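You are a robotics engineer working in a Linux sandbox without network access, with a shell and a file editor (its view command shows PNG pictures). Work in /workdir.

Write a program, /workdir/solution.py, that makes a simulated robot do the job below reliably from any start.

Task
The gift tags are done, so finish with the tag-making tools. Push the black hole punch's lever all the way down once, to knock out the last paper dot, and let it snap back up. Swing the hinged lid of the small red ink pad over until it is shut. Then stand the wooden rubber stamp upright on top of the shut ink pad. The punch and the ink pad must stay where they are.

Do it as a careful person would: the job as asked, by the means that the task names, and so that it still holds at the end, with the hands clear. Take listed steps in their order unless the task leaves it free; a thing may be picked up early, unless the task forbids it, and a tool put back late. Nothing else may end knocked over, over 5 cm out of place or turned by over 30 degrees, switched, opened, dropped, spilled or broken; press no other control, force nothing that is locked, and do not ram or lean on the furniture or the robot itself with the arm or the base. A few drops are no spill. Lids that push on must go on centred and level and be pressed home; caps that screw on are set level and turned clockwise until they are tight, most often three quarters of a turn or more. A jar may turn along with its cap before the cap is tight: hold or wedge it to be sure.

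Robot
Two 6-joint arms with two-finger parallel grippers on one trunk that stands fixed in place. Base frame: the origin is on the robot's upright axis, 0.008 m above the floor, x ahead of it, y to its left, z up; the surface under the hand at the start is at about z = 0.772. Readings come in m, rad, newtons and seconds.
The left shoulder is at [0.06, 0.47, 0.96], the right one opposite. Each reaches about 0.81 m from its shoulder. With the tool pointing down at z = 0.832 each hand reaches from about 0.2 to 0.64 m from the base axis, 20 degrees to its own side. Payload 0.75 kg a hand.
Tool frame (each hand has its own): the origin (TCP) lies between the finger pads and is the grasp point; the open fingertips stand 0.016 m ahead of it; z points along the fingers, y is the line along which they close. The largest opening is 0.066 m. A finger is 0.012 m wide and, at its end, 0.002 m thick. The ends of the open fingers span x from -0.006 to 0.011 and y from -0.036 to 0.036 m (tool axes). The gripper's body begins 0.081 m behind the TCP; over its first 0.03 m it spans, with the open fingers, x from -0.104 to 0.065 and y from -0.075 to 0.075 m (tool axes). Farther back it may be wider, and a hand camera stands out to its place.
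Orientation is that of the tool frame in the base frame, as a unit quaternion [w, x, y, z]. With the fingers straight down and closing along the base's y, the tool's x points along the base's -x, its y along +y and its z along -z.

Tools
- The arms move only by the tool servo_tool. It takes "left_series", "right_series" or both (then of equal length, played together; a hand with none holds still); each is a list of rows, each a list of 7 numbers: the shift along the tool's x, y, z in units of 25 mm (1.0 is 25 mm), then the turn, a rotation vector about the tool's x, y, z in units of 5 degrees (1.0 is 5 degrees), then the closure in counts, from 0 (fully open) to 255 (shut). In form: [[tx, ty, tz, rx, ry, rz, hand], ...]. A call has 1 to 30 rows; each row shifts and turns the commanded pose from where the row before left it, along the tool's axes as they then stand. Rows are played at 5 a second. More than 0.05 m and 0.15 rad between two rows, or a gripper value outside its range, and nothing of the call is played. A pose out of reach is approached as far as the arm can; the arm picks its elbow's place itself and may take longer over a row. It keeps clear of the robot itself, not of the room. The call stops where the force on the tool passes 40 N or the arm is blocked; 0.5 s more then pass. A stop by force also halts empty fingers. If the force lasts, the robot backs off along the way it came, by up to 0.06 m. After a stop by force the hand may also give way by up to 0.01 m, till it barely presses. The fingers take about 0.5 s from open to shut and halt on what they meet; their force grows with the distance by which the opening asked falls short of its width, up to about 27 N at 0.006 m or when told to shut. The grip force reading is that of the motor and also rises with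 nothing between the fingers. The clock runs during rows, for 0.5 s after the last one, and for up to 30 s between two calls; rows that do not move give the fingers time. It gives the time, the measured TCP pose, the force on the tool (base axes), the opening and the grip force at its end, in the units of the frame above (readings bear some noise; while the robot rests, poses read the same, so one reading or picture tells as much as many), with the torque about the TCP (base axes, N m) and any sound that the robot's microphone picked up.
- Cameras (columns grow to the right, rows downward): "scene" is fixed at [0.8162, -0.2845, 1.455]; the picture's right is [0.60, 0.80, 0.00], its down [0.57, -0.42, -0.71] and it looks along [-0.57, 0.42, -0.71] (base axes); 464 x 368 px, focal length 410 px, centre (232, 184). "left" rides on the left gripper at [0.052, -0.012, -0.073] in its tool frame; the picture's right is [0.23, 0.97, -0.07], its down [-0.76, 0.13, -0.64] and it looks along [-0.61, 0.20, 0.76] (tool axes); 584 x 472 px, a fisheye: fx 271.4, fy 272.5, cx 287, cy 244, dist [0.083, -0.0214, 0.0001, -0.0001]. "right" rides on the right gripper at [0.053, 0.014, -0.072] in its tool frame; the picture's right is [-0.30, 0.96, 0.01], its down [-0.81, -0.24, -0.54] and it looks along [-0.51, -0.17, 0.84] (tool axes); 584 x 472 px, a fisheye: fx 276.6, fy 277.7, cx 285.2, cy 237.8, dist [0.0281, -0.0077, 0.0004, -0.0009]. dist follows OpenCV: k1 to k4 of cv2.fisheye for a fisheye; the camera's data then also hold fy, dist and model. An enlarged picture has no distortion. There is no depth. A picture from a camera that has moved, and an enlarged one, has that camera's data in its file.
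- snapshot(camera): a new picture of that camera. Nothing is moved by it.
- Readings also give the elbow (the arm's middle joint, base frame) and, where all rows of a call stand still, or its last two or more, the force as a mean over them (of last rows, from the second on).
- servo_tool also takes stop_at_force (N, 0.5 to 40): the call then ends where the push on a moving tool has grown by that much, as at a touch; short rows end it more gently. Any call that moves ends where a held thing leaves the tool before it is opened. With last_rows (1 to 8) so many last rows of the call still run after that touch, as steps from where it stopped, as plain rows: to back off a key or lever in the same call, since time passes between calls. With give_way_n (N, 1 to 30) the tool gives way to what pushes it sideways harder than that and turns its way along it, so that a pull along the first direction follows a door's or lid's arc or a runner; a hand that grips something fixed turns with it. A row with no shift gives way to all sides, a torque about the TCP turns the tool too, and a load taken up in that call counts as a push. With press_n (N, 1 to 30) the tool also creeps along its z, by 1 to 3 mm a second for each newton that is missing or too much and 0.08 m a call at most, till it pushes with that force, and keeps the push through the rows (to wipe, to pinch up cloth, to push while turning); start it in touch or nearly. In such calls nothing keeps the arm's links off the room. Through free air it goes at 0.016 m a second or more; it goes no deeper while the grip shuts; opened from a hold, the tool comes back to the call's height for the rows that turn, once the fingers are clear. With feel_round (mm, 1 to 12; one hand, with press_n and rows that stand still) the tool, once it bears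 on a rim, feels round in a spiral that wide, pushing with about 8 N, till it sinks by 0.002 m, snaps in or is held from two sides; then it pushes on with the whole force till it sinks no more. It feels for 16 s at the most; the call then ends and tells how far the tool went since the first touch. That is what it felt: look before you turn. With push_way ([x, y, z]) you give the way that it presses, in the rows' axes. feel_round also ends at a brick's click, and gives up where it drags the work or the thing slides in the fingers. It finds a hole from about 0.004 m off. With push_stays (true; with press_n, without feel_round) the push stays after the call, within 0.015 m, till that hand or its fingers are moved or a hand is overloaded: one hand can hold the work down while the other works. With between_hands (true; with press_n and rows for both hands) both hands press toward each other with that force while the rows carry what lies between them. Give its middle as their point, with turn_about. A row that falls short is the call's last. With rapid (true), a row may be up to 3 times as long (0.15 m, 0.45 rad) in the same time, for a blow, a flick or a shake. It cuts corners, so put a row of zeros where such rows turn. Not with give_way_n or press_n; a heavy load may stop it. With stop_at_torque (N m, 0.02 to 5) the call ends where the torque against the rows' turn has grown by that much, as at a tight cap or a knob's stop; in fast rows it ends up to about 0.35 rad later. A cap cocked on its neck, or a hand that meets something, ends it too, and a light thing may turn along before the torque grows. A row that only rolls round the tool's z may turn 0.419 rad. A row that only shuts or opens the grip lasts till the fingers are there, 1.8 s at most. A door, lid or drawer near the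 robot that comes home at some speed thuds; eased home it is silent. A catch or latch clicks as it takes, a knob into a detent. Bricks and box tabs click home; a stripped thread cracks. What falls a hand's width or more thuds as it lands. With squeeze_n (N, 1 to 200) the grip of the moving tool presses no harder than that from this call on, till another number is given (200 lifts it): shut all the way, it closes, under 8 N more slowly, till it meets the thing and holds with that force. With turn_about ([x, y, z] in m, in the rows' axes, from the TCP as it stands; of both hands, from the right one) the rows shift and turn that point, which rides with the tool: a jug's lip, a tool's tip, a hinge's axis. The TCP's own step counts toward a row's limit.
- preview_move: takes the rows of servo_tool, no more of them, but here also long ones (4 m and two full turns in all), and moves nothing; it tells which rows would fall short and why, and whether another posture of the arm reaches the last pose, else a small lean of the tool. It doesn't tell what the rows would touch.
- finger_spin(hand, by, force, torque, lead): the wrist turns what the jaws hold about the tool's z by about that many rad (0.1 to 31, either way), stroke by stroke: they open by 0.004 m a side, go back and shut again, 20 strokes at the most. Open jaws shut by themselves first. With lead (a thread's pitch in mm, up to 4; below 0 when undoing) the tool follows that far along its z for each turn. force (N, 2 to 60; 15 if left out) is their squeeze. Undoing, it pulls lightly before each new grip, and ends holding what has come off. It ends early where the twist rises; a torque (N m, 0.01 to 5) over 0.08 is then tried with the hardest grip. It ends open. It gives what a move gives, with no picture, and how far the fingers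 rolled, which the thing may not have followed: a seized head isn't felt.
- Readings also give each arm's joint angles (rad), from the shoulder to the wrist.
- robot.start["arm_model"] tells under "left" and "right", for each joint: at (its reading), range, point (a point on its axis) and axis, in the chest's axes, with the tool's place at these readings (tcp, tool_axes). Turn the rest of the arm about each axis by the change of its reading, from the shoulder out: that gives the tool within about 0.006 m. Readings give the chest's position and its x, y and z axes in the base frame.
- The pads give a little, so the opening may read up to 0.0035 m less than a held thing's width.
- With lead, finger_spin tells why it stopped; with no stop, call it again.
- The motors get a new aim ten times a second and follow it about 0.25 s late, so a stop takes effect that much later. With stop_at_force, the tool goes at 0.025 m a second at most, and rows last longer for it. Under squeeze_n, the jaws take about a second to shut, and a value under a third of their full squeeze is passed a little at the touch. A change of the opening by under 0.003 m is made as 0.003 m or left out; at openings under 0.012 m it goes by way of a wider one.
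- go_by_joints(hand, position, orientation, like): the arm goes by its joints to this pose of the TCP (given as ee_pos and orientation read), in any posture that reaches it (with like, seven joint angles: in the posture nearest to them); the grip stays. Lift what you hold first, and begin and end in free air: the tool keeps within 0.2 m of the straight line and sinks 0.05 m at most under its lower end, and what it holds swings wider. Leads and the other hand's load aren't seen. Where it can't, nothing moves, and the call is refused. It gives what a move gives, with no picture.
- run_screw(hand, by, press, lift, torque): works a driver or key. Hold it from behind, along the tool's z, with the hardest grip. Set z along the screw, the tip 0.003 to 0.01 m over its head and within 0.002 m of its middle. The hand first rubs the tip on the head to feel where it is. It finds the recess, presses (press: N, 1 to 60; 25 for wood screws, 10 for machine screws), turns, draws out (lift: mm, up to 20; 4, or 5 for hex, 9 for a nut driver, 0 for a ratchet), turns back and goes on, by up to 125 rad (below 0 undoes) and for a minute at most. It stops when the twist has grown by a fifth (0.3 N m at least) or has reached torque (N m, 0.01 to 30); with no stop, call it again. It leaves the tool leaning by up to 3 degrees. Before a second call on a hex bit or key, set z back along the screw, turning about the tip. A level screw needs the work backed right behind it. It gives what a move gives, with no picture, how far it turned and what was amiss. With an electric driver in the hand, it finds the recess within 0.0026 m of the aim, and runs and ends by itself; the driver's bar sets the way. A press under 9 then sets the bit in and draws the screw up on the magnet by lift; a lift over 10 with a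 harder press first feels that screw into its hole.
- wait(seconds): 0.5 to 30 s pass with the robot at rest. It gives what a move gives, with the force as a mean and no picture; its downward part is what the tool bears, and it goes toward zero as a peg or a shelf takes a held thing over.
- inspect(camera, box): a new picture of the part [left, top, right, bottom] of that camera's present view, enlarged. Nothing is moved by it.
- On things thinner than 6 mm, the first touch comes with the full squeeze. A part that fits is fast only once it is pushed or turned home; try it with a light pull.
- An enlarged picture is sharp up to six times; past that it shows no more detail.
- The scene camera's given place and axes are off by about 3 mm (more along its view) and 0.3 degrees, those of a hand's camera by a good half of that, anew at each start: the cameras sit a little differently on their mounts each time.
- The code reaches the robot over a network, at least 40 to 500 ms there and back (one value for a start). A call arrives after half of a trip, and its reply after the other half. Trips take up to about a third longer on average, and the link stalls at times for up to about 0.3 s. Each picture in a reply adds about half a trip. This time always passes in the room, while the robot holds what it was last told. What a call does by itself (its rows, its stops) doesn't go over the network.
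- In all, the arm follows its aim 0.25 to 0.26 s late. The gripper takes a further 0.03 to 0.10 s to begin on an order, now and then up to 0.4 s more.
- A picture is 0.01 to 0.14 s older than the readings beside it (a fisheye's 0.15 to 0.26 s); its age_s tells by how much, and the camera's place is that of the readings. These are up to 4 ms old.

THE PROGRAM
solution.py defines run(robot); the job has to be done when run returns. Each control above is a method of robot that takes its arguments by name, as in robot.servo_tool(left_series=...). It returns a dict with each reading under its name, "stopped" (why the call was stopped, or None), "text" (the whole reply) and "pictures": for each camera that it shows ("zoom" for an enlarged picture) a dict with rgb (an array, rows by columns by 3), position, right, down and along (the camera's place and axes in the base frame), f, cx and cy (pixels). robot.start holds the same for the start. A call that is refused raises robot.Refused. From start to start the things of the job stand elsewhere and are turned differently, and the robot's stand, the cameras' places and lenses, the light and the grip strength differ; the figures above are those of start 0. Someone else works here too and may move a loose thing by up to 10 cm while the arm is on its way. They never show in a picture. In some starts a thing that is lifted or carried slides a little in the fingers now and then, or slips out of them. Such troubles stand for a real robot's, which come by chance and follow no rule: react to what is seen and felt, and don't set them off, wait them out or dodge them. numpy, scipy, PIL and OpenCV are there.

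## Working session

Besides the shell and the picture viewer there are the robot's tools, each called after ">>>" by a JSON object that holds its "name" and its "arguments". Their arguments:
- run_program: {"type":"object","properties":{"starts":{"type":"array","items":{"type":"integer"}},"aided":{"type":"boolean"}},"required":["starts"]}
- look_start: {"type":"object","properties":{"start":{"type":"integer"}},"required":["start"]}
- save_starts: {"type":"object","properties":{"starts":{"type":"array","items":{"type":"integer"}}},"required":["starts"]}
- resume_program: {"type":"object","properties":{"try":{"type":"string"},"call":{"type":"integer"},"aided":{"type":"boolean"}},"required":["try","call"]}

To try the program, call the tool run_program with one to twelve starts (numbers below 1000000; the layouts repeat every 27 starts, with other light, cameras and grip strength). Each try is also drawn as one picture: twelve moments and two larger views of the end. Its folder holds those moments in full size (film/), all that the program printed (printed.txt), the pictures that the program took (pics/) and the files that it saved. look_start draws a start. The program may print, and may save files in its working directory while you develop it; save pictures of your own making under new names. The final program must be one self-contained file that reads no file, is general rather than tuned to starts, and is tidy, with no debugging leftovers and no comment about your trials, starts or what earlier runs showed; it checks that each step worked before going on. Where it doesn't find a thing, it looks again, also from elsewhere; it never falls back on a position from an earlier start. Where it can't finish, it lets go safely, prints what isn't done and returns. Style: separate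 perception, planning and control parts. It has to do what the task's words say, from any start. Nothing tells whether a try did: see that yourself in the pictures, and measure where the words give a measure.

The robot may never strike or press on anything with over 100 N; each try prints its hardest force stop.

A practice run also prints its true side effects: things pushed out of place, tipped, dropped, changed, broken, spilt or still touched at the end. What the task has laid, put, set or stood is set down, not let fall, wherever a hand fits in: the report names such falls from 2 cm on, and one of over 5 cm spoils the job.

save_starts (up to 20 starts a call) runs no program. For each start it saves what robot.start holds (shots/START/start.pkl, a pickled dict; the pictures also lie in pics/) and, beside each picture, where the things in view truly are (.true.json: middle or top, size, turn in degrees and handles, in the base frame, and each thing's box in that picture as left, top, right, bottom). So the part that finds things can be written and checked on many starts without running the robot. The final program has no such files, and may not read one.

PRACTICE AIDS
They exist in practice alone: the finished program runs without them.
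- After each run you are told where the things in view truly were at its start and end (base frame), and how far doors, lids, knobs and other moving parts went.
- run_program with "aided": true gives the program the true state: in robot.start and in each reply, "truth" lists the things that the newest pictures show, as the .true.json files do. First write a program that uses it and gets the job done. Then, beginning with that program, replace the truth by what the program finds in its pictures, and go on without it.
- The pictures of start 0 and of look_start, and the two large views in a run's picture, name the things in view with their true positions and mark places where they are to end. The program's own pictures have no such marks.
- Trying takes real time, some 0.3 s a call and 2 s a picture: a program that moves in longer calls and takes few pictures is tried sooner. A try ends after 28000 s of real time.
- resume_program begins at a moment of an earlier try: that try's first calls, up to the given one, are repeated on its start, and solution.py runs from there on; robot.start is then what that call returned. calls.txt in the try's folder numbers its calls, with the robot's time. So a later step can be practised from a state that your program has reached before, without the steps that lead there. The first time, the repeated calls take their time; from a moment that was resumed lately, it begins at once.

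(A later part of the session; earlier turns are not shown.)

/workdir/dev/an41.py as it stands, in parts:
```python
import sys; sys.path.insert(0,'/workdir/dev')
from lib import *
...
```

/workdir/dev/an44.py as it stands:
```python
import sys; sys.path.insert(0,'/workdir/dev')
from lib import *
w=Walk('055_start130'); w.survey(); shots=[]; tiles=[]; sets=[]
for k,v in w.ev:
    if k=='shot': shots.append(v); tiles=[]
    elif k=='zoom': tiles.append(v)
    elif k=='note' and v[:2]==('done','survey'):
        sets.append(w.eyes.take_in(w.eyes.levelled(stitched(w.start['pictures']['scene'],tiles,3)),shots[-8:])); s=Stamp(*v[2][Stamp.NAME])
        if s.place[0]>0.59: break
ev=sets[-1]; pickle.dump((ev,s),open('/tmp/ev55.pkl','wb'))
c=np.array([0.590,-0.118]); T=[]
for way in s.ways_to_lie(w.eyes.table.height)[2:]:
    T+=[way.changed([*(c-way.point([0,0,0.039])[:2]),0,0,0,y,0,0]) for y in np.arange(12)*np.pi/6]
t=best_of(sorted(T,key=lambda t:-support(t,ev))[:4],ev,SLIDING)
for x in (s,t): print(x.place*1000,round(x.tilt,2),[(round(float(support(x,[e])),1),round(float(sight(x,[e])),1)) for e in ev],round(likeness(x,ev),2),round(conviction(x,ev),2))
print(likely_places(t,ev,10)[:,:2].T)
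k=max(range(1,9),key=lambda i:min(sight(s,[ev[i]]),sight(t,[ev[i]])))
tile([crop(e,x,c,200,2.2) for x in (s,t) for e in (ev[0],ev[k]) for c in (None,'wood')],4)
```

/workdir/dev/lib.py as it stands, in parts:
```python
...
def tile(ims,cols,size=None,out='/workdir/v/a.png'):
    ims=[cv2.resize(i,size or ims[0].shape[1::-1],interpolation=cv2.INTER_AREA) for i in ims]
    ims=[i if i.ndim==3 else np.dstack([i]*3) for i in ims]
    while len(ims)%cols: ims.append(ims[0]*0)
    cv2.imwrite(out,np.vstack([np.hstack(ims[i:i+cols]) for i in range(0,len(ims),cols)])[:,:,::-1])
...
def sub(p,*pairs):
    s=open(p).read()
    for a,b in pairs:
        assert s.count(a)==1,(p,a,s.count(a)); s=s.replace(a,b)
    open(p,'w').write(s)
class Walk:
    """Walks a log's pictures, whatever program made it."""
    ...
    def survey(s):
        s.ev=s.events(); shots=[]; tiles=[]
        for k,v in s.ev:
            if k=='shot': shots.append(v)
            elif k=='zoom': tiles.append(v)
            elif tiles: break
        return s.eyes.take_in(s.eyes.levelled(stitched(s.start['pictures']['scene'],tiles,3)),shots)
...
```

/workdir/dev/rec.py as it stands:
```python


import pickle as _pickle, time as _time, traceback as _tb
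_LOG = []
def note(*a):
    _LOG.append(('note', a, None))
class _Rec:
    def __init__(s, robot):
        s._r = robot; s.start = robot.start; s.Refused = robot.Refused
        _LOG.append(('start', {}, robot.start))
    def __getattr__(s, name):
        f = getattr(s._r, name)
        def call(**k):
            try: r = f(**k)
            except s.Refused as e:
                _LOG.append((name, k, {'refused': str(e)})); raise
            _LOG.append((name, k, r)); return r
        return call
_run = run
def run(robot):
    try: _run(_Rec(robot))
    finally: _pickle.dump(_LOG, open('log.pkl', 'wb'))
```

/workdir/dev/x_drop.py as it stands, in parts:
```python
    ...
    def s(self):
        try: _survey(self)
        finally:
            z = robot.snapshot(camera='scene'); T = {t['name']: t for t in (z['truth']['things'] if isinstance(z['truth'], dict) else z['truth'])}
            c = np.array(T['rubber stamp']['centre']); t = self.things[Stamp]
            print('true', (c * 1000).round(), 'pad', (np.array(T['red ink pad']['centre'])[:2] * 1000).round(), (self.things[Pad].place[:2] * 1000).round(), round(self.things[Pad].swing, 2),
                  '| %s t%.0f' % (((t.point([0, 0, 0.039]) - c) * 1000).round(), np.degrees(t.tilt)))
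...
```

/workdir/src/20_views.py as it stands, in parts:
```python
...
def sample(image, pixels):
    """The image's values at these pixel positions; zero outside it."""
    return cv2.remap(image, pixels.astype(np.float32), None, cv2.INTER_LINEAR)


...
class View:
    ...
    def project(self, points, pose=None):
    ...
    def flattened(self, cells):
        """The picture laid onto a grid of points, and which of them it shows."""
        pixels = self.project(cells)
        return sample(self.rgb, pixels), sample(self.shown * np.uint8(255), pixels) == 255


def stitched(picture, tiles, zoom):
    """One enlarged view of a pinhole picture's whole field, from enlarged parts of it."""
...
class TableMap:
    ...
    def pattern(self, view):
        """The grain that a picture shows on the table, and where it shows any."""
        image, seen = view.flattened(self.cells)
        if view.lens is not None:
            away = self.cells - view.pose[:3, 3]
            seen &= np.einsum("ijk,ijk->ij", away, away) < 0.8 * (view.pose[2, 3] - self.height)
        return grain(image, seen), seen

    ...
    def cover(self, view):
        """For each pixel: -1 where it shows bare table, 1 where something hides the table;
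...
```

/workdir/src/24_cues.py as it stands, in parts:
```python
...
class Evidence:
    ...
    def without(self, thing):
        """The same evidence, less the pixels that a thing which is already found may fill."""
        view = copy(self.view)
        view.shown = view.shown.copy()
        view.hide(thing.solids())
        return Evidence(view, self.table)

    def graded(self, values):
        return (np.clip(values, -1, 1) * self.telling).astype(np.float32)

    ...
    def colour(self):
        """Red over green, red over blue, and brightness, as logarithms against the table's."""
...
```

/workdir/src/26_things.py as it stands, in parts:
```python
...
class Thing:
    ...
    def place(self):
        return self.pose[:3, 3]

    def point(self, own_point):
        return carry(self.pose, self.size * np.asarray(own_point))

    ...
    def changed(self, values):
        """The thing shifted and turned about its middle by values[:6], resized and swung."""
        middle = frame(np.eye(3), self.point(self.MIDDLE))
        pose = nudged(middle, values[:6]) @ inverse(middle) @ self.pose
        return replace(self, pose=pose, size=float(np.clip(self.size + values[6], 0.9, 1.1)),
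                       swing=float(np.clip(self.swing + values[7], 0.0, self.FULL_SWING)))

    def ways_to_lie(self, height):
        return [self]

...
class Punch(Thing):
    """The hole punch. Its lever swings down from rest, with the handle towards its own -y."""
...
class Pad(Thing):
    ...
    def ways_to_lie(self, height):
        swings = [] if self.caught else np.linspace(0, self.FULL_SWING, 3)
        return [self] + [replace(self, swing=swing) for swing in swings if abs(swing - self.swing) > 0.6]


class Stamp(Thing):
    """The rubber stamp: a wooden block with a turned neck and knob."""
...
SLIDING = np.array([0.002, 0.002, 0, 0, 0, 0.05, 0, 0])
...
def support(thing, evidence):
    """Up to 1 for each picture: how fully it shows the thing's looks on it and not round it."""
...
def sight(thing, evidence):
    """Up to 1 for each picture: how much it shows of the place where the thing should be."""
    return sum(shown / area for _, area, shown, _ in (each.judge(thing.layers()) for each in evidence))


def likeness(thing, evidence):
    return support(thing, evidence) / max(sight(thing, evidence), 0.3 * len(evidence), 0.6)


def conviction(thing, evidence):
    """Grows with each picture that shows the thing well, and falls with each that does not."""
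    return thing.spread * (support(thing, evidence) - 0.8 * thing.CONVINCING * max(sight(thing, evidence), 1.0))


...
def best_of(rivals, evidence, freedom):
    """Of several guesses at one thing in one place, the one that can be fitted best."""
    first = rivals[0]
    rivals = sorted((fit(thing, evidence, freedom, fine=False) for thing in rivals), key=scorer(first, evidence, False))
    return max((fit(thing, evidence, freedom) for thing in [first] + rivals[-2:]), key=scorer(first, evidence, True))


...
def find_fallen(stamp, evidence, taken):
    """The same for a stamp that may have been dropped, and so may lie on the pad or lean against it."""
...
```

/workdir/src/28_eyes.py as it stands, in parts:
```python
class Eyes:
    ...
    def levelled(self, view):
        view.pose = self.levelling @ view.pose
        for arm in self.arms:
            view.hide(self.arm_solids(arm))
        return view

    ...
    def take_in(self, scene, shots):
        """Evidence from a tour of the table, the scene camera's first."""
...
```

```bash
cd /workdir && cat src/26_things.py src/24_cues.py
```

```text
@dataclass(frozen=True, eq=False)
class Thing:
    """A thing as it lies: its pose, its size against the usual one, and how far its
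    hinged part is swung. Its own axes start under its middle, x along its longer side."""

    pose: np.ndarray
    size: float = 1.0
    swing: float = 0.0
    cue, two_faced, caught, spread = "black", False, False, 1.0

    @property
    def place(self):
        return self.pose[:3, 3]

    def point(self, own_point):
        return carry(self.pose, self.size * np.asarray(own_point))

    def layers(self):
        return [(cue, self.point(solid)) for cue, solid in self.build()]

    def solids(self):
        return [solid for _, solid in self.layers()]

    def changed(self, values):
        """The thing shifted and turned about its middle by values[:6], resized and swung."""
        middle = frame(np.eye(3), self.point(self.MIDDLE))
        pose = nudged(middle, values[:6]) @ inverse(middle) @ self.pose
        return replace(self, pose=pose, size=float(np.clip(self.size + values[6], 0.9, 1.1)),
                       swing=float(np.clip(self.swing + values[7], 0.0, self.FULL_SWING)))

    def ways_to_lie(self, height):
        return [self]

    def twins(self):
        """The poses in which the thing looks just the same."""
        return [self, replace(self, pose=self.pose @ frame(turn(np.pi * UP), 0.0))][:1 + self.two_faced]

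    def clear_of(self, others):
        return all(np.linalg.norm((self.place - other.place)[:2]) > 0.85 * (self.RADIUS + other.RADIUS)
                   for other in others)

    def distance_from(self, other):
        """How far the rim of its foot lies from where the other's does."""
        rim = lathed((0.0, self.RADIUS))
        return np.linalg.norm(carry(self.pose, rim) - carry(other.pose, rim), axis=1).max()


class Punch(Thing):
    """The hole punch. Its lever swings down from rest, with the handle towards its own -y."""

    NAME, RADIUS, HEIGHTS, CONVINCING = "hole punch", 0.05, (0.012, 0.045), 0.2
    MIDDLE = np.array([0.0, 0.0, 0.03])
    PIVOT, HANDLE = np.array([0.0, 0.0275, 0.033]), np.array([0.0, -0.035, 0.0685])
    FULL_SWING = np.radians(16)
    BASE = rounded_block(0.0545, (-0.05, 0.05), (0.0, 0.015), 0.007)
    HEAD = rounded_block(0.0495, (0.0, 0.04), (0.01, 0.034), 0.005)
    LEVER = np.array([[side * half_width, y, z] for side in (1, -1) for half_width, y, z in (
        (50.5, 28, 33), (50.5, 33, 37), (50.5, -10, 60), (50.5, -30, 66), (50, -42, 69), (45, -48.6, 68))]) / 1000

    def build(self):
        return [("black", part) for part in (self.BASE, self.HEAD, carry(hinged(self.PIVOT, self.swing), self.LEVER))]

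    def handle(self, swing):
        return self.point(carry(hinged(self.PIVOT, swing), self.HANDLE))


class Pad(Thing):
    """The ink pad. Its lid swings from lying flat on its own +y side over to shut."""

    NAME, RADIUS, HEIGHTS, CONVINCING = "ink pad", 0.026, (0.015,), 0.3
    MIDDLE = np.array([0.0, 0.0, 0.01])
    PIVOT, TOP = np.array([0.0, 0.0288, 0.0128]), np.array([0.0, 0.0, 0.019])
    FULL_SWING = np.pi
    CASE = rounded_block(0.037, (-0.0255, 0.0255), (0.0, 0.012), 0.004)
    FELT = block((-0.032, 0.032), (-0.02125, 0.02125), (0.0128, 0.0155))
    LID_SIDE, LID_START, LID_END, LID_GAP = 0.037, 0.0315, 0.083, 0.0066
    LID = rounded_block(LID_SIDE, (LID_START, LID_END), (LID_GAP, 0.0128), 0.004)

    @property
    def cue(self):
        return "red" if self.swing < 2 else "black"

    @property
    def spread(self):
        """How much more there is to see of it than when it is shut."""
        return np.interp(self.swing, [0.0, self.FULL_SWING], [2.0, 1.0])

    @property
    def shut(self):
        return self.swing > self.FULL_SWING - 0.12

    two_faced = shut

    @property
    def caught(self):
        """Whether the lid lies flat, where a catch holds it."""
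        return self.swing < 0.15

    def build(self):
        return [("black", self.CASE), ("red", self.FELT), ("black", carry(hinged(self.PIVOT, self.swing), self.LID))]

    def ways_to_lie(self, height):
        swings = [] if self.caught else np.linspace(0, self.FULL_SWING, 3)
        return [self] + [replace(self, swing=swing) for swing in swings if abs(swing - self.swing) > 0.6]


class Stamp(Thing):
    """The rubber stamp: a wooden block with a turned neck and knob."""

    NAME, RADIUS, HEIGHTS, CONVINCING = "rubber stamp", 0.018, (0.014, 0.064), 0.52
    cue, two_faced = "wood", True
    MIDDLE, NECK, KNOB = 0.035 * UP, 0.037 * UP, 0.064 * UP
    KNOB_WIDTH, FULL_SWING = 0.0305, 0.0
    PARTS = [block((-0.031, 0.031), (-0.016, 0.016), (0.003, 0.0205)),
             lathed((0.0205, 0.0095), (0.042, 0.00775)),
             lathed((0.042, 0.00775), (0.052, 0.011)),
             lathed((0.052, 0.011), (0.060, 0.0145), (0.066, 0.01525), (0.072, 0.01275), (0.0775, 0.00775))]

    def build(self):
        return [("wood", part) for part in self.PARTS]

    @property
    def tilt(self):
        return np.arccos(np.clip(self.pose[2, 2], -1, 1))

    @property
    def lies(self):
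        return bool(self.tilt > 0.6)

    def ways_to_lie(self, height):
        """As it is, and on the table: upright, on its long side, on its short side."""
        rests = (([0, 0, 0], 0.0), ([np.pi / 2, 0, 0], 0.016), ([0, 1.89, 0], 0.036))
        return [self] + [replace(self, pose=frame(turn(tip), [*self.place[:2], height + lift])) for tip, lift in rests]


# The first steps of a fit: shift, turn, size and swing. A zero holds that value fixed.
SLIDING = np.array([0.002, 0.002, 0, 0, 0, 0.05, 0, 0])
TUMBLING = np.array([0.002, 0.002, 0.002, 0.05, 0.05, 0.05, 0, 0])
SWINGING = np.array([0, 0, 0, 0, 0, 0, 0, 0.06])


def scorer(thing, evidence, with_edges):
    """A measure of how well things like this one, and near it, explain the pictures."""
    areas = np.array([each.judge(thing.layers())[1] for each in evidence]) + 300

    def score(trial):
        layers = trial.layers()
        total, _, _, edges = np.array([each.judge(layers, with_edges) for each in evidence]).T
        return np.mean(total / areas + 0.7 * edges)

    return score


def fit(thing, evidence, freedom, fine=True):
    """The thing moved, as far as it has the freedom, to where it suits the pictures best."""
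    score = scorer(thing, evidence, with_edges=fine)
    values, _ = climb(lambda values: score(thing.changed(values)), np.zeros(8),
                      freedom * (1 if fine else 4), halvings=3 if fine else 2)
    return thing.changed(values)


def support(thing, evidence):
    """Up to 1 for each picture: how fully it shows the thing's looks on it and not round it."""
    layers, middle = thing.layers(), thing.point(thing.MIDDLE)
    swollen = [(layers[0][0], middle + (solid - middle) * 1.4) for _, solid in layers]
    total, area, _, _ = np.array([each.judge(layers) for each in evidence]).T
    wider, wider_area, _, _ = np.array([each.judge(swollen + layers) for each in evidence]).T
    return np.sum(0.65 * total / area - 0.35 * (wider - total) / np.maximum(wider_area - area, 0.5 * area))


def sight(thing, evidence):
    """Up to 1 for each picture: how much it shows of the place where the thing should be."""
    return sum(shown / area for _, area, shown, _ in (each.judge(thing.layers()) for each in evidence))


def likeness(thing, evidence):
    return support(thing, evidence) / max(sight(thing, evidence), 0.3 * len(evidence), 0.6)


def conviction(thing, evidence):
    """Grows with each picture that shows the thing well, and falls with each that does not."""
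    return thing.spread * (support(thing, evidence) - 0.8 * thing.CONVINCING * max(sight(thing, evidence), 1.0))


def doubtful(thing, evidence):
    return sight(thing, evidence) > 0.6 and likeness(thing, evidence) < thing.CONVINCING


def gone(thing, evidence):
    """Whether the pictures show the thing's place without the thing."""
    return sight(thing, evidence) > 0.6 and likeness(thing, evidence) < 0.6 * thing.CONVINCING


def likely_places(like, evidence, count):
    """The places on the table over which most pictures show a blob of this thing's colour."""
    cells = evidence[0].table.cells[50:510:4, 40:-40:4] * [1, 1, 0]
    votes = np.mean([sample(getattr(each, like.cue), each.view.project(cells + like.point(height * UP) * UP))
                     for each in evidence for height in like.HEIGHTS], axis=0)
    radius = like.RADIUS / 0.004
    blobs = blur(votes, radius / 2) - 0.7 * blur(votes, 1.5 * radius)
    peaks = blobs == cv2.dilate(blobs, np.ones((int(radius) * 2 + 1,) * 2))
    return cells[peaks][np.argsort(-blobs[peaks])[:count]]


def best_of(rivals, evidence, freedom):
    """Of several guesses at one thing in one place, the one that can be fitted best."""
    first = rivals[0]
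    rivals = sorted((fit(thing, evidence, freedom, fine=False) for thing in rivals), key=scorer(first, evidence, False))
    return max((fit(thing, evidence, freedom) for thing in [first] + rivals[-2:]), key=scorer(first, evidence, True))


def search(like, evidence, taken):
    """The best match, anywhere but where the taken things are, for a thing that lies the way this one does."""
    found = [fit(like, evidence, SLIDING, fine=False)]
    for place in likely_places(like, evidence, 6):
        x, y, _ = place - like.point(like.MIDDLE)
        trials = [like.changed([x, y, 0, 0, 0, yaw, 0, 0]) for yaw in np.arange(16) * np.pi / 8]
        found.append(fit(max(trials, key=scorer(trials[0], evidence, False)), evidence, SLIDING, fine=False))
    best = max(found, key=lambda thing: (thing.clear_of(taken), conviction(thing, evidence)))
    return best_of([best.changed([0, 0, 0, 0, 0, yaw, 0, 0]) for yaw in np.arange(4) * np.pi / 2], evidence, SLIDING)


def most_convincing(found, like, evidence, taken):
    best = max(found, key=lambda thing: (thing.clear_of(taken), conviction(thing, evidence)))
    best = min(best.twins(), key=like.distance_from)
    return best if best.clear_of(taken) and likeness(best, evidence) > best.CONVINCING else None


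def find(like, evidence, taken):
    """The thing as the pictures show it now, or None where they do not show it."""
    found = [search(way, evidence, taken) for way in like.ways_to_lie(evidence[0].table.height)]
    return most_convincing(found, like, evidence, taken)


def find_fallen(stamp, evidence, taken):
    """The same for a stamp that may have been dropped, and so may lie on the pad or lean against it."""
    heights = evidence[0].table.height + np.array([0.0, Pad.TOP[2]])
    resting = [search(way, evidence, taken) for height in heights for way in stamp.ways_to_lie(height)[1:]]
    leaning = [fit(fit(each, evidence, TUMBLING, fine=False), evidence, TUMBLING) for each in resting]
    resting, leaning = (max(found, key=lambda each: conviction(each, evidence)) for found in (resting, leaning))
    score = scorer(resting, evidence, True)
    return most_convincing([leaning if score(leaning) > 1.15 * score(resting) else resting], stamp, evidence, taken)


def with_size(thing, evidence):
    """The thing at the size that the pictures show."""
    trials = [fit(replace(thing, size=size), evidence, SLIDING) for size in np.linspace(0.94, 1.06, 7)]
    return max(trials, key=scorer(thing, evidence, True))


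def with_swing(thing, evidence):
    """The thing, close to where it was, with its hinged part as the pictures show it."""
    swings = np.linspace(0, thing.FULL_SWING, int(thing.FULL_SWING / 0.4) + 2)
    best = best_of([thing] + [replace(thing, swing=swing) for swing in swings], evidence, SLIDING + SWINGING)
    if best.caught or (thing.caught and best.swing < 0.45):
        return fit(replace(best, swing=0.0), evidence, SLIDING)
    return best


def in_hand(stamp, hand, evidence):
    """The held stamp, which may have slid in the fingers or swung between them."""
    swung = [replace(stamp, pose=hand @ frame(turn([0, angle, 0]), 0.0) @ inverse(hand) @ stamp.pose)
             for angle in (0.0, 0.4, -0.4, 0.9, -0.9)]
    return best_of(swung, evidence, TUMBLING)


# ======================================================================================
# Perception: the things
# ======================================================================================

class Evidence:
    """What each pixel of a view says for (up to 1) or against (down to -1) a kind of thing."""

    def __init__(self, view, table):
        self.view, self.table = view, table
        cover, over_table = table.cover(view)
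        self.telling = view.shown * over_table
        self.cover = self.graded(cover)

    def without(self, thing):
        """The same evidence, less the pixels that a thing which is already found may fill."""
        view = copy(self.view)
        view.shown = view.shown.copy()
        view.hide(thing.solids())
        return Evidence(view, self.table)

    def graded(self, values):
        return (np.clip(values, -1, 1) * self.telling).astype(np.float32)

    @cached_property
    def colour(self):
        """Red over green, red over blue, and brightness, as logarithms against the table's."""
        logs = np.log(blur(self.view.rgb.astype(np.float32), 0.6) + 12)
        green, tints = logs[..., 1], logs[..., :1] - logs[..., 1:]
        bare = self.cover < -0.5
        if bare.sum() < 500:
            bare[:] = True
        table = np.column_stack([green[bare], tints[bare]])[::5]
        shades = np.array([np.median(part, axis=0) for part in np.array_split(table[table[:, 0].argsort()], 10)])[4:]
        over_green, over_blue = (tints[..., i] - np.interp(green, shades[:, 0], shades[:, i + 1]) for i in (0, 1))
        return over_green, over_blue, green - shades[0, 0]

    @cached_property
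    def red(self):
        over_green, over_blue, _ = self.colour
        return self.graded((np.minimum(over_green, over_blue + 0.1) - 0.42) / 0.1)

    @cached_property
    def wood(self):
        over_green, over_blue, brightness = self.colour
        least = np.interp(self.view.exposed[..., 0], [60, 170, 245], [0.30, 0.22, 0.07])
        least += 0.3 * np.clip(0.1 - brightness, 0, 0.6)
        warm = np.clip(np.minimum((over_blue / least - 1) / 0.3, (0.55 - over_green) / 0.1), -1, 1)
        glaring = np.where(self.view.exposed.min(axis=2) > 200, 0.5 * self.cover, -1)
        return self.graded(np.maximum(warm, glaring))

    @cached_property
    def black(self):
        over_green, over_blue, brightness = self.colour
        return self.graded(np.minimum.reduce([self.cover, (0.75 - brightness) / 0.2, (0.4 - over_green) / 0.1,
                                              (0.65 - over_blue) / 0.1]))

    @cached_property
    def edges(self):
        """The squares and product of the picture's slopes, against those round about."""
        logs = blur(np.log(self.view.rgb.astype(np.float32) + 20), 0.8)
        across, down = (cv2.Sobel(logs, cv2.CV_32F, *order, scale=0.125) for order in ((1, 0), (0, 1)))
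        tensor = np.dstack([(a * b).mean(axis=2) for a, b in ((across, across), (across, down), (down, down))])
        usual = blur(tensor[..., 0] + tensor[..., 2], 4) + 0.012 ** 2
        return tensor * (self.view.shown / usual)[..., None]

    def judge(self, layers, with_edges=False):
        """Paint (cue, solid) layers into the view, one over the other. Gives the cues' sum
        over them, their area, the part of it that tells anything, and how well they lie on edges."""
        outlines = [cv2.convexHull(self.view.project(solid).astype(np.float32))[:, 0] for _, solid in layers]
        corners = np.vstack(outlines)
        size = np.array(self.view.shown.shape[::-1])
        low = np.clip(corners.min(axis=0) - 3, 0, size).astype(int)
        high = np.clip(corners.max(axis=0) + 4, 0, size).astype(int)
        if np.any(high <= low) or np.ptp(corners) > 4000:
            return 0.0, 1.0, 0.0, 0.0
        window = np.s_[low[1]:high[1], low[0]:high[0]]
        cues = sorted({cue for cue, _ in layers})
        painted = np.zeros((high - low)[::-1], np.uint8)
        for (cue, _), outline in zip(layers, outlines):
            cv2.fillConvexPoly(painted, np.round((outline - low) * 16).astype(np.int32), 1 + cues.index(cue), shift=4)
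        votes = np.concatenate([getattr(self, cue)[window][painted == 1 + i] for i, cue in enumerate(cues)])
        area = max(len(votes), 1, *map(cv2.contourArea, outlines))
        on_edges = self.outline_support(outlines, painted, low) if with_edges else 0.0
        return float(votes.sum()), area, np.count_nonzero(votes), on_edges

    def outline_support(self, outlines, painted, low):
        starts = np.vstack(outlines)
        sides = np.vstack([np.roll(outline, -1, axis=0) for outline in outlines]) - starts
        lengths = np.linalg.norm(sides, axis=1) + 1e-6
        ends = np.cumsum(lengths)
        stations = (np.arange(400) + 0.5) * ends[-1] / 400
        side = np.searchsorted(ends, stations)
        along = (sides / lengths[:, None])[side]
        pixels = (starts[side] + along * (stations - ends[side] + lengths[side])[:, None])[None]
        borders = cv2.morphologyEx(painted, cv2.MORPH_GRADIENT, np.ones((3, 3), np.uint8))
        outer = sample(borders, pixels - low)[0] > 0
        xx, xy, yy = sample(self.edges, pixels)[0].T
        lengthwise = np.abs(xx * along[:, 0] ** 2 + 2 * xy * along[:, 0] * along[:, 1] + yy * along[:, 1] ** 2)
        support = np.clip(np.sqrt(np.abs(xx + yy - lengthwise)) - 1.5 * np.sqrt(lengthwise), -0.2, 2.5)
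        return float(support[outer].sum() / max(outer.sum(), 1))
```

```bash
cd /workdir && export OMP_NUM_THREADS=1 OPENBLAS_NUM_THREADS=1 && sed -i "s/v\[:2\]==('done','survey'):/v[:2]==('done','survey') and tiles:/" dev/an44.py && time python dev/an44.py
```

```text
[ 605.75 -276.5   774.36] 0.0 [(0.0, 0.0), (0.0, 0.0), (0.0, 0.0), (0.4, 0.6), (0.0, 0.0), (0.3, 0.5), (0.4, 0.5), (0.6, 1.0), (0.5, 0.9)] 0.63 0.75
[ 556.85 -102.65  810.36] 1.89 [(0.6, 1.0), (0.0, 0.0), (0.2, 0.1), (0.6, 1.0), (0.0, 0.0), (0.1, 1.0), (0.2, 1.0), (0.7, 1.0), (0.3, 0.9)] 0.46 0.25
[[ 0.6   0.64  0.61  0.65  0.63  0.56  0.56  0.58  0.69  0.61]
 [-0.26 -0.05 -0.13  0.28  0.15  0.15  0.19  0.29 -0.25 -0.19]]
real	0m34.150s
user	0m30.952s
sys	0m2.347s
```

View /workdir/v/a.png

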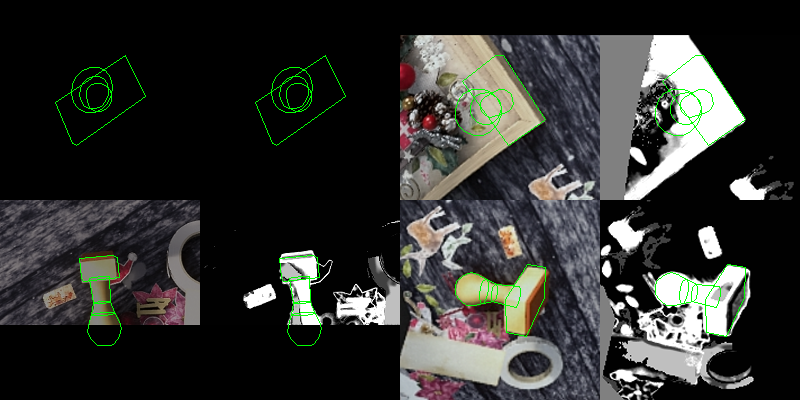

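```bash
cd /workdir && cat src/20_views.py
```

```text
# ======================================================================================
# Perception: cameras, the table map, and where the hands truly are
# ======================================================================================

def blur(image, sigma):
    return cv2.GaussianBlur(image, (0, 0), sigma)


def sample(image, pixels):
    """The image's values at these pixel positions; zero outside it."""
    return cv2.remap(image, pixels.astype(np.float32), None, cv2.INTER_LINEAR)


def log_grey(rgb):
    return np.log(cv2.cvtColor(rgb, cv2.COLOR_RGB2GRAY).astype(np.float32) + 20)


class View:
    """One picture with its camera. `shown` marks the pixels that the robot does not hide;
    `exposed` holds their values on a scale on which colours wash out at 255."""

    def __init__(self, picture):
        self.rgb = np.ascontiguousarray(picture["rgb"], np.uint8)
        ceiling = max(np.percentile(self.rgb[..., 0], 99.8), 170)
        self.exposed = self.rgb * np.float32(255 / ceiling)
        self.focal = np.array([picture["f"], picture.get("fy", picture["f"])])
        self.centre = np.array([picture["cx"], picture["cy"]]) - 0.5
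        self.lens = np.array(picture["dist"]) if picture.get("model") == "fisheye" else None
        axes = np.array([picture["right"], picture["down"], picture["along"]]).T
        self.pose = frame(turn(turn_vector(axes)), picture["position"])
        self.shown = np.ones(self.rgb.shape[:2], np.uint8)
        if self.lens is not None:
            self.shown[np.linalg.norm(self.pixels() - self.centre, axis=-1) > self.shown.shape[1] / 2] = 0

    def bent(self, angle):
        """The fisheye's picture radius, in focal lengths, of a ray at this angle from its axis."""
        square = np.minimum(angle, 1.5) ** 2
        k1, k2, k3, k4 = self.lens
        return angle * (1 + square * (k1 + square * (k2 + square * (k3 + square * k4))))

    def project(self, points, pose=None):
        pose = self.pose if pose is None else pose
        seen = (points - pose[:3, 3]) @ pose[:3, :3]
        if self.lens is None:
            gain = 1 / np.maximum(seen[..., 2], 0.02)
        else:
            radius = np.hypot(seen[..., 0], seen[..., 1]) + 1e-12
            gain = self.bent(np.arctan2(radius, seen[..., 2])) / radius
        return self.centre + self.focal * seen[..., :2] * gain[..., None]

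    def pixels(self):
        return np.moveaxis(np.indices(self.shown.shape)[::-1], 0, -1)

    def on_plane(self, pixels, height):
        """Where the rays of these pixels meet a level plane; far away if they do not."""
        flat = (pixels - self.centre) / self.focal
        ahead = np.ones(flat.shape[:-1])
        if self.lens is not None:
            angles = np.linspace(0, 1.5, 200)
            radius = np.linalg.norm(flat, axis=-1) + 1e-9
            ahead = radius / np.tan(np.interp(radius, self.bent(angles), angles))
        rays = np.concatenate([flat, ahead[..., None]], axis=-1) @ self.pose[:3, :3].T
        return self.pose[:3, 3] + rays * ((height - self.pose[2, 3]) / np.minimum(rays[..., 2:], -1e-3))

    def hide(self, solids, margin=0):
        for solid in solids:
            outline = cv2.convexHull(np.round(self.project(solid)).astype(np.int32))
            cv2.fillConvexPoly(self.shown, outline, 0)
            if margin:
                cv2.polylines(self.shown, [outline], True, 0, 2 * margin)

    def flattened(self, cells):
        """The picture laid onto a grid of points, and which of them it shows."""
        pixels = self.project(cells)
        return sample(self.rgb, pixels), sample(self.shown * np.uint8(255), pixels) == 255


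def stitched(picture, tiles, zoom):
    """One enlarged view of a pinhole picture's whole field, from enlarged parts of it."""
    lens = {key: zoom * picture[key] for key in ("f", "fy", "cx", "cy") if key in picture}
    whole = View({**picture, **lens, "rgb": cv2.resize(View(picture).rgb, None, fx=zoom, fy=zoom)})
    points = carry(whole.pose, np.dstack([(whole.pixels() - whole.centre) / whole.focal, whole.shown]))
    parts = [tile.flattened(points) for tile in tiles]
    exposures = np.array([np.median((image[seen] + 1.0) / (whole.rgb[seen] + 1.0)) for image, seen in parts])
    whole.shown[:] = 0
    for tile, (image, seen), exposure in zip(tiles, parts, exposures / exposures.min()):
        whole.rgb[seen], whole.shown[seen] = image[seen] / exposure, 1
        whole.exposed[seen] = sample(tile.exposed, tile.project(points))[seen]
    return whole


def grain(rgb, valid):
    """A picture's fine pattern, at even contrast."""
    weight = valid.astype(np.float32)
    grey = log_grey(rgb) * weight
    fine, coarse = (blur(grey, sigma) / (blur(weight, sigma) + 1e-6) for sigma in (1, 3))
    band = (fine - coarse) * weight
    return band / np.sqrt(blur(band * band, 4) + 0.015 ** 2)


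def agreement(first, second, sigma):
    """Near 1 where two patterns are locally alike, near 0 where they differ or are blank."""
    return 2 * blur(first * second, sigma) / (blur(first ** 2 + second ** 2, sigma) + 0.2)


def match_patches(first, valid, second, half, reach, stride, least):
    """Rows of (row, column) in the first pattern and (row, column) of its like in the second."""
    usable = cv2.erode(valid.astype(np.uint8), np.ones((2 * half - 3,) * 2, np.uint8))
    padded = cv2.copyMakeBorder(second, reach, reach, reach, reach, cv2.BORDER_CONSTANT, value=0)
    matches = []
    for i in range(half, first.shape[0] - half, stride):
        for j in range(half, first.shape[1] - half, stride):
            patch = first[i - half:i + half + 1, j - half:j + half + 1]
            if not usable[i, j] or patch.std() < 0.4:
                continue
            window = padded[i - half:i + half + 1 + 2 * reach, j - half:j + half + 1 + 2 * reach]
            likeness = cv2.matchTemplate(window, patch, cv2.TM_CCOEFF_NORMED)
            _, peak, _, (b, a) = cv2.minMaxLoc(likeness)
            if peak > least and 0 < a < 2 * reach and 0 < b < 2 * reach:
                before = np.array([likeness[a - 1, b], likeness[a, b - 1]])
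                after = np.array([likeness[a + 1, b], likeness[a, b + 1]])
                between = 0.5 * (before - after) / (before + after - 2 * peak - 1e-6)
                matches.append([i, j, *(between + [i + a - reach, j + b - reach])])
    return np.array(matches).reshape(-1, 4)


class TableMap:
    """The table top seen from above, in 1 mm cells. Its axes are the base's as the
    scene camera has them, and all places of things and hands are given in them."""

    CORNER, CELL, SHAPE = np.array([0.20, -0.48]), 0.001, (560, 940)

    def __init__(self, height, scene_view):
        self.height = height
        self.cells = self.places(np.moveaxis(np.indices(self.SHAPE), 0, -1))
        self.grain, self.known = self.pattern(scene_view)
        self.votes, self.summed, self.extent = np.zeros((3,) + self.SHAPE, np.float32)

    def places(self, indices):
        flat = self.CORNER + self.CELL * indices
        return np.concatenate([flat, np.full(flat.shape[:-1] + (1,), self.height)], axis=-1)

    def pattern(self, view):
        """The grain that a picture shows on the table, and where it shows any."""
        image, seen = view.flattened(self.cells)
        if view.lens is not None:
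            away = self.cells - view.pose[:3, 3]
            seen &= np.einsum("ijk,ijk->ij", away, away) < 0.8 * (view.pose[2, 3] - self.height)
        return grain(image, seen), seen

    def merge(self, views):
        """Keep the grain on which pictures from different places agree: the bare table's."""
        layers = [self.pattern(view)[0] for view in views]
        for first, second in itertools.combinations(layers, 2):
            votes = np.maximum(agreement(first, second, 4) - 0.55, 0)
            self.votes += votes
            self.summed += votes * (first + second) / 2
        self.known = cv2.morphologyEx((self.votes > 0).astype(np.uint8), cv2.MORPH_OPEN, np.ones((7, 7))) > 0
        self.grain = self.summed / (self.votes + 1e-6) * self.known
        wide = cv2.morphologyEx(self.known.astype(np.uint8), cv2.MORPH_OPEN, np.ones((31, 31)), borderValue=0)
        if wide.any():
            cv2.fillConvexPoly(self.extent, cv2.convexHull(cv2.findNonZero(wide)), 1)

    def bare_spots(self):
        """Places with bare table all round them."""
        roomy = cv2.blur(self.known.astype(np.float32), (81, 81), borderType=cv2.BORDER_CONSTANT) > 0.93
        return self.cells[::30, ::30][roomy[::30, ::30]]

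    def cover(self, view):
        """For each pixel: -1 where it shows bare table, 1 where something hides the table;
        and whether it has the table behind it at all."""
        pattern, seen = self.pattern(view)
        foreign = np.clip((0.38 - agreement(pattern, self.grain, 2.5)) / 0.15, -1, 1)
        busy = cv2.morphologyEx(blur(pattern ** 2, 2.5), cv2.MORPH_OPEN, np.ones((11, 11)))
        foreign = np.where(self.known, foreign, np.clip((0.4 - busy) / 0.2, 0.1, 1)) * seen
        indices = (view.on_plane(view.pixels(), self.height)[..., :2] - self.CORNER) / self.CELL
        both = sample(np.dstack([foreign, self.extent]).astype(np.float32), np.clip(indices[..., ::-1], -9, 9999))
        return both[..., 0], both[..., 1] > 0.5

    def locate(self, view):
        """Correct a hand view's pose by the table's grain. Gives the matched pixels and
        places, or None, with the pose as it was, where too little of the table is seen."""
        guess = view.pose
        for rough in (True, False, False):
            pattern, seen = self.pattern(view)
            seen &= self.known
            if rough:
                matches = 2 * match_patches(cv2.pyrDown(pattern), seen[::2, ::2], cv2.pyrDown(self.grain),
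                                            half=10, reach=26, stride=8, least=0.42)
            else:
                matches = match_patches(pattern, seen, self.grain, half=12, reach=5, stride=13, least=0.55)
            if len(matches) >= 12:
                _, agreeing = cv2.findHomography(matches[:, :2], matches[:, 2:], cv2.RANSAC, 3.0 if rough else 1.2)
                matches = matches[agreeing.ravel() > 0]
            if len(matches) < (12 if rough else 25):
                if rough:
                    continue
                view.pose = guess
                return None
            pixels, places = view.project(self.places(matches[:, :2])), self.places(matches[:, 2:])
            view.pose = resect(view, pixels, places)[0]
        return pixels, places


def resect(view, pixels, places):
    """The camera pose that best shows these places at these pixels, and what is left over."""
    fit = least_squares(lambda twist: (view.project(places, nudged(view.pose, twist)) - pixels).ravel(),
                        np.zeros(6), loss="soft_l1", f_scale=0.5, x_scale=0.01)
    return nudged(view.pose, fit.x), fit.fun


def finger_outline():
    """Short steps along the outline that the open fingers' ends show to their own camera."""
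    corners = np.array([[0.0135, 0.0468, -0.010], [0.0088, 0.0338, 0.016], [0.0088, 0.033, 0.016],
                        [-0.0013, 0.033, 0.016], [-0.014, 0.0365, -0.020]])
    shares = np.linspace(0.08, 0.92, 16)[:, None, None] + np.array([0.0, 0.01])[:, None]
    steps = []
    for sign, first in itertools.product((1, -1), (0, 2, 3)):
        start, end = (corners[first:first + 2] * [1, sign, 1])[::sign]
        steps.append(start + (end - start) * shares)
    return np.concatenate(steps)


def true_mount(views, mount):
    """A hand camera's pose on its tool, corrected by where its pictures show the fingertips."""
    steps = finger_outline()
    along = np.diff(views[0].project(steps, mount), axis=1)[:, 0]
    inward = along[:, ::-1] * [1, -1] / np.linalg.norm(along, axis=1, keepdims=True)
    greys = [blur(log_grey(view.rgb), 0.6) for view in views]

    def sharpness(shifts):
        pixels = views[0].project(steps[None, :, 0] - shifts[:, None], mount)
        total = 0
        for grey in greys:
            outside, edge, inside = (sample(grey, pixels + depth * inward) for depth in (-1.3, 1.3, 5))
            total += np.tanh(np.abs(outside - edge) / 0.3) - 0.3 * np.tanh(np.abs(edge - inside) / 0.3)
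        return total.mean(axis=1)

    shifts = block(*[np.linspace(-0.006, 0.006, 21)] * 3)
    best, _ = climb(lambda shift: sharpness(shift[None])[0], shifts[np.argmax(sharpness(shifts))], [0.0003] * 3, 2)
    return shifted(mount, best)
```

```bash
cd /workdir && cat dev/lib.py dev/mk.sh dev/dbg.py dev/x_drop.py; ls runs | tail -40 | tr '\n' ' '
```

```text
import glob,pickle,sys,time,json
for f in sorted(glob.glob('/workdir/src/*.py')): exec(compile(open(f).read(),f,'exec'))
np.set_printoptions(precision=2,suppress=True,linewidth=190)
def load(run): return pickle.load(open(f'/workdir/runs/{run}/log.pkl','rb'))
class FakeRobot:
    def __init__(s,start): s.start=start
def truth(st):
    T={}
    for c in ['scene','left','right']:
        for t in json.load(open(f'/workdir/shots/{st}/pics/000_{c}.true.json'))['things']: T[t['name']]=t
    return T
def tile(ims,cols,size=None,out='/workdir/v/a.png'):
    ims=[cv2.resize(i,size or ims[0].shape[1::-1],interpolation=cv2.INTER_AREA) for i in ims]
    ims=[i if i.ndim==3 else np.dstack([i]*3) for i in ims]
    while len(ims)%cols: ims.append(ims[0]*0)
    cv2.imwrite(out,np.vstack([np.hstack(ims[i:i+cols]) for i in range(0,len(ims),cols)])[:,:,::-1])
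def crop(e,th,cue=None,n=200,zoom=1.4,extra=()):
    v=getattr(e,'view',e); P=[v.project(s) for s in th.solids()]
    A=np.vstack(P);c=(A.max(0)+A.min(0))/2;S=n/(np.ptp(A,axis=0).max()*zoom)
    src=v.rgb if cue is None else np.dstack([(getattr(e,cue)*127+128).astype(np.uint8)]*3)
    im=cv2.warpAffine(src,np.c_[np.eye(2)*S,n/2-c*S],(n,n),flags=cv2.INTER_CUBIC)
    for q in P: cv2.polylines(im,[cv2.convexHull(np.round((q-c)*S+n/2).astype(np.int32))],True,(0,255,0),1)
    for q in extra: cv2.polylines(im,[cv2.convexHull(np.round((v.project(q)-c)*S+n/2).astype(np.int32))],True,(255,255,0),1)
    return im
def true_things(st):
    T=truth(st); z=T['rubber stamp']['foot_top_z'][0]; out={}
    for kind,tn in((Punch,'hole punch'),(Pad,'red ink pad'),(Stamp,'rubber stamp')):
        t=T.get(tn,{'centre':[.482,.23],'yaw':-39}); out[kind]=kind(frame(turn(np.radians(t['yaw'])*UP),[*t['centre'][:2],z]))
    return z,out
def arms_of(st):
    start=pickle.load(open(f'/workdir/shots/{st}/start.pkl','rb')); return [Arm(FakeRobot(start),s) for s in SIDES]
class Replay:
    class Refused(Exception): pass
    def __init__(s,run): s.L=[l for l in load(run) if l[0]!='note']; s.start=s.L[0][2]; s.i=0
    def __getattr__(s,name):
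        def call(**k):
            s.i+=1
            if s.i>=len(s.L) or s.L[s.i][0]!=name: raise StopIteration(f'replay diverged at {s.i}')
            r=s.L[s.i][2]
            if 'refused' in r: raise s.Refused(r['refused'])
            return r
        return call
def sub(p,*pairs):
    s=open(p).read()
    for a,b in pairs:
        assert s.count(a)==1,(p,a,s.count(a)); s=s.replace(a,b)
    open(p,'w').write(s)
class Walk:
    """Walks a log's pictures, whatever program made it."""
    Refused=Exception
    def __init__(s,run):
        s.A=load(run); s.start=s.A[0][2]; s.k=0; s.i=0; s.job=Job(s); s.eyes=s.job.eyes; s.notes=[]
    def snapshot(s,**k): return s.cur
    inspect=snapshot
    def events(s):
        for l in s.A[1:]:
            if l[0]=='note': s.notes.append(l[1]); yield 'note',l[1]; continue
            s.i+=1; s.cur=l[2]
            if 'left_ee_pos' in l[2]:
                for a in s.job.arms: a.take(l[2])
                yield 'move',l
            elif l[0]=='snapshot' and l[1]['camera']!='scene': yield 'shot',s.eyes.shoot(s.job.arms[l[1]['camera']=='right'])
            elif l[0]=='inspect': yield 'zoom',View(l[2]['pictures']['zoom'])
    def survey(s):
        s.ev=s.events(); shots=[]; tiles=[]
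        for k,v in s.ev:
            if k=='shot': shots.append(v)
            elif k=='zoom': tiles.append(v)
            elif tiles: break
        return s.eyes.take_in(s.eyes.levelled(stitched(s.start['pictures']['scene'],tiles,3)),shots)
    def looks(s):
        """(arm, evidence) for each later hand shot with its close-ups"""
        shot=None; z=[]
        for k,v in s.ev:
            if k=='zoom': z.append(s.eyes.levelled(v))
            elif k=='shot': shot=v; z=[]; s.eyes.fix(*v); s.hand=s.eyes.hand_pose(v[1]); s.opening=v[1].opening
            elif k=='move' and shot:
                if 0<len(z)<=2: yield shot[1],s.eyes.weigh([shot[0]]+z[:1])+[Evidence(v,s.eyes.table) for v in z[1:]]
                shot=None
def wrapped(angle, period=2*np.pi): return (angle+period/2)%period-period/2
cd /workdir; cat src/[0-5]*.py "$@" dev/rec.py > solution.py

def _wrap(cls, name, fn):
    old = getattr(cls, name)
    def new(self, *a, **k):
        r = old(self, *a, **k); fn(self, r, *a, **k); return r
    setattr(cls, name, new)
_wrap(Job, 'glide', lambda j, r, arm, poses, *a, **k: note('glide', arm.side, poses[-1], j.eyes.hand_pose(arm), arm.push))
_wrap(Job, 'approach', lambda j, r, kind, plan: note('plan', kind.NAME, [(m.arm.side, round(m.merit, 2), m.path.args) if isinstance(m, Move) else m for m in r], {k.NAME: (t.pose, t.size, t.swing) for k, t in j.things.items()}))
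_wrap(Arm, 'follow', lambda a, r, *x, **k: note('follow', a.side, a.shortfall(), a.push))
_wrap(Eyes, 'fix', lambda e, r, v, arm, q: note('fix', arm.side, len(r[0]) if r else 0))
for _n in ('survey', 'press_lever', 'pinch_lid', 'swing_lid', 'shut_lid', 'move_stamp'):
    _wrap(Job, _n, lambda j, r, *a, _n=_n: note('done', _n, {k.NAME: (t.pose, t.size, t.swing) for k, t in j.things.items()}))
_wrap(Job, 'last_look', lambda j, r, arm, kind: note('last', kind.NAME[-5:], round(r.distance_from(j.things[kind]) * 1000, 1)))
_wrap(Planner, 'rocking', lambda *a: print('ROCK'))

def run(robot):
    import pickle
    now = robot.start
    robot.start = pickle.load(open(f'/workdir/runs/{RUN}/log.pkl', 'rb'))[0][2]; _LOG[0] = ('start', {}, robot.start)
    j = Job(robot)
    for a in j.arms: a.take(now); a.forget_aim()
    _glide, _survey, _take = Job.glide, Job.survey, Eyes.take_in
    def ti(self, *a):
        ev = _take(self, *a)
        if not j.things:
            for k in (Punch, Stamp, Pad): j.things[k] = k(frame(np.eye(3), [0.45, 0, self.table.height]), swing=np.pi * (k is Pad))
        return ev
    def g(self, arm, poses, *a, **k):
        if arm.holds_stamp() and len(poses) == 8 and state['armed']:
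            state['armed'] = False
            off = self.things[Pad].pose[:3, :3] @ [*OFFS.pop(0), 0] / 1000
            _glide(self, arm, poses + [shifted(poses[-1], off)], *a, **k)
            arm.set_grip(OPEN); raise Trouble('DROP')
        return _glide(self, arm, poses, *a, **k)
    def s(self):
        try: _survey(self)
        finally:
            z = robot.snapshot(camera='scene'); T = {t['name']: t for t in (z['truth']['things'] if isinstance(z['truth'], dict) else z['truth'])}
            c = np.array(T['rubber stamp']['centre']); t = self.things[Stamp]
            print('true', (c * 1000).round(), 'pad', (np.array(T['red ink pad']['centre'])[:2] * 1000).round(), (self.things[Pad].place[:2] * 1000).round(), round(self.things[Pad].swing, 2),
                  '| %s t%.0f' % (((t.point([0, 0, 0.039]) - c) * 1000).round(), np.degrees(t.tilt)))
    Job.glide, Job.survey, Eyes.take_in = g, s, ti
    state = {}
    j.survey()
    _st = Job.stamp_stands
    Job.stamp_stands = lambda self: not state['armed'] and _st(self)
    while OFFS:
        state['armed'] = True
        r = persevere(j, j.stand_stamp); print('=>', r)
        if r: break
043_start22 043_start6 044_start22 045_start134 045_start22 045_start35 046_start35 047_start35 048_start35 049_start35 050_start35 051_start108 051_start109 051_start110 051_start111 051_start112 051_start113 051_start114 051_start115 051_start117 052_start113 052_start118 052_start119 052_start120 052_start121 052_start122 052_start123 052_start124 053_start125 053_start126 053_start127 053_start128 053_start129 053_start130 053_start131 053_start132 053_start133 053_start161 054_start130 055_start130 
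```

```bash
cd /workdir && export OMP_NUM_THREADS=1 OPENBLAS_NUM_THREADS=1 && cp -r src /tmp/src_ctx8a && cat dev/an41.py && python - <<'P'
import sys; sys.path.insert(0,'dev')
from lib import sub
sub('src/20_views.py',
 ("self.votes, self.summed, self.extent = np.zeros((3,) + self.SHAPE, np.float32)",
  "self.votes, self.summed, self.extent, self.lookalikes = np.zeros((4,) + self.SHAPE, np.float32)"),
 ('''    def bare_spots(self):''',
  '''    def mark_lookalikes(self, evidence):
        """Keep where pictures, with the job's things masked, show anything else of the stamp's colour."""
        votes = np.array([sample(each.wood, each.view.project(self.cells)) for each in evidence])
        self.lookalikes[(votes > 0).sum(axis=0) > np.maximum(0.5 * (votes < 0).sum(axis=0), 1)] = 1

    def bare_spots(self):'''),
 ('''        and whether it has the table behind it at all."""''',
  '''        whether it has the table behind it at all; and whether it has a lookalike of the stamp there."""'''),
 ('''        both = sample(np.dstack([foreign, self.extent]).astype(np.float32), np.clip(indices[..., ::-1], -9, 9999))
        return both[..., 0], both[..., 1] > 0.5''',
  '''        maps = np.dstack([foreign, self.extent, self.lookalikes]).astype(np.float32)
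        maps = sample(maps, np.clip(indices[..., ::-1], -9, 9999))
        return maps[..., 0], maps[..., 1] > 0.5, maps[..., 2] > 0.5'''))
sub('src/24_cues.py',
 ("cover, over_table = table.cover(view)","cover, over_table, self.lookalike = table.cover(view)"),
 ("return self.graded(np.maximum(warm, glaring))","return self.graded(np.minimum(np.maximum(warm, glaring), ~self.lookalike))"))
P
cat > dev/an45.py <<'P'
import sys; sys.path.insert(0,'/workdir/dev')
from lib import *
w=Walk('055_start130'); ev0=w.survey(); shots=[]; tiles=[]; sets=[]; first=True
K={k.NAME:k for k in (Punch,Stamp,Pad)}
def mark(v):
    ev=ev0
    for n,t in v.items(): ev=[e.without(K[n](*t)) for e in ev]
    w.eyes.table.mark_lookalikes(ev)
mark([l[1] for l in w.A if l[0]=='note' and l[1][:2]==('done','survey')][0][2])
for k,v in w.ev:
    if k=='shot': shots.append(v); tiles=[]
    elif k=='zoom': tiles.append(v)
    elif k=='note' and v[:2]==('done','survey') and tiles:
        ev=w.eyes.take_in(w.eyes.levelled(stitched(w.start['pictures']['scene'],tiles,3)),shots[-8:]); s=Stamp(*v[2][Stamp.NAME]); P=Punch(*v[2][Punch.NAME])
        f=find_fallen(s,ev,[P])
        print(s.place*1000,round(s.tilt,2),round(likeness(s,ev),2),'now',f and (f.place*1000,round(f.tilt,2),round(likeness(f,ev),2),round(conviction(f,ev),2)))
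        if s.place[0]>0.59: break
c=np.array([0.590,-0.118]); T=[]
for way in s.ways_to_lie(w.eyes.table.height)[2:]:
    T+=[way.changed([*(c-way.point([0,0,0.039])[:2]),0,0,0,y,0,0]) for y in np.arange(12)*np.pi/6]
t=best_of(sorted(T,key=lambda t:-support(t,ev))[:4],ev,SLIDING)
for x in (s,t): print(x.place*1000,round(x.tilt,2),[(round(float(support(x,[e])),1),round(float(sight(x,[e])),1)) for e in ev],round(likeness(x,ev),2),round(conviction(x,ev),2))
k=max(range(1,9),key=lambda i:sight(t,[ev[i]]))
a=ev0[0].view.flattened(w.eyes.table.cells)[0]
for e in ev0[1:]:
    im,seen=e.view.flattened(w.eyes.table.cells); seen&=w.eyes.table.pattern(e.view)[1]&~ev0[0].view.flattened(w.eyes.table.cells)[1]; a[seen]=im[seen]
tile([a,(w.eyes.table.lookalikes*255).astype(np.uint8)],2,(564,336))
P
time python dev/an45.py
```

```text
import sys; sys.path.insert(0,'/workdir/dev')
from lib import *
import os
from multiprocessing import Pool
def one(run):
    w=Walk(run); ev=w.survey(); N=[l[1] for l in w.A if l[0]=='note']; low={True:[(9,'')],False:[(9,'')]}
    j=w.job; j.tour=lambda:(); tk=j.eyes.take_in; j.eyes.take_in=lambda:ev; j.survey()
    ref=[n for n in N if n[0]=='done'][0][2]; dev=max(min(t.distance_from(k(*ref[k.NAME])) for t in j.things[k].twins()) for k in j.things)
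    for arm,ev in w.looks():
        p=[n for n in w.notes[-3:] if n[0]=='plan']
        if len(ev)==3 and p:
            wide=[ev[0],ev[2]]
            for k in (Punch,Stamp,Pad):
                t=k(*p[-1][-1][k.NAME]); e=ev[:2] if k.NAME==p[-1][1] else wide
                if sight(t,e)>0.6 or k.NAME==p[-1][1]: low.setdefault(k.NAME==p[-1][1],[]).append((round(float(likeness(t,e)/k.CONVINCING),1),k.NAME[-3:]))
                wide=[e.without(t) for e in wide]
    return '%s d%.0f %s%s %s%s'%(run[9:],dev*1000,*min(low[True]),*min(low[False]))
if __name__=='__main__':
    print(' | '.join(Pool(2).map(one,[r for r in sorted(os.listdir('/workdir/runs')) if r[:3] in sys.argv[1:]],1)))
[ 450.75 -189.25  774.36] 0.0 0.84 now (array([ 450.75, -189.25,  774.36]), np.float64(0.0), np.float64(0.84), np.float64(2.32))
[498.18   9.88 790.36] 1.57 0.69 now (array([498.11,   9.92, 790.36]), np.float64(1.57), np.float64(0.69), np.float64(1.49))
[ 605.75 -276.5   774.36] 0.0 0.23 now None
[ 605.75 -276.5   774.36] 0.0 [(0.0, 0.0), (0.0, 0.0), (0.0, 0.0), (0.1, 0.2), (0.0, 0.0), (0.1, 0.1), (0.1, 0.1), (0.1, 0.2), (0.1, 0.2)] 0.23 0.19
[ 556.76 -102.84  810.36] 1.89 [(0.6, 0.9), (0.0, 0.0), (0.2, 0.1), (0.6, 0.9), (0.0, 0.0), (0.1, 0.9), (0.2, 0.9), (0.6, 0.9), (0.2, 0.7)] 0.48 0.33
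real	0m58.154s
user	0m57.458s
sys	0m1.846s
```

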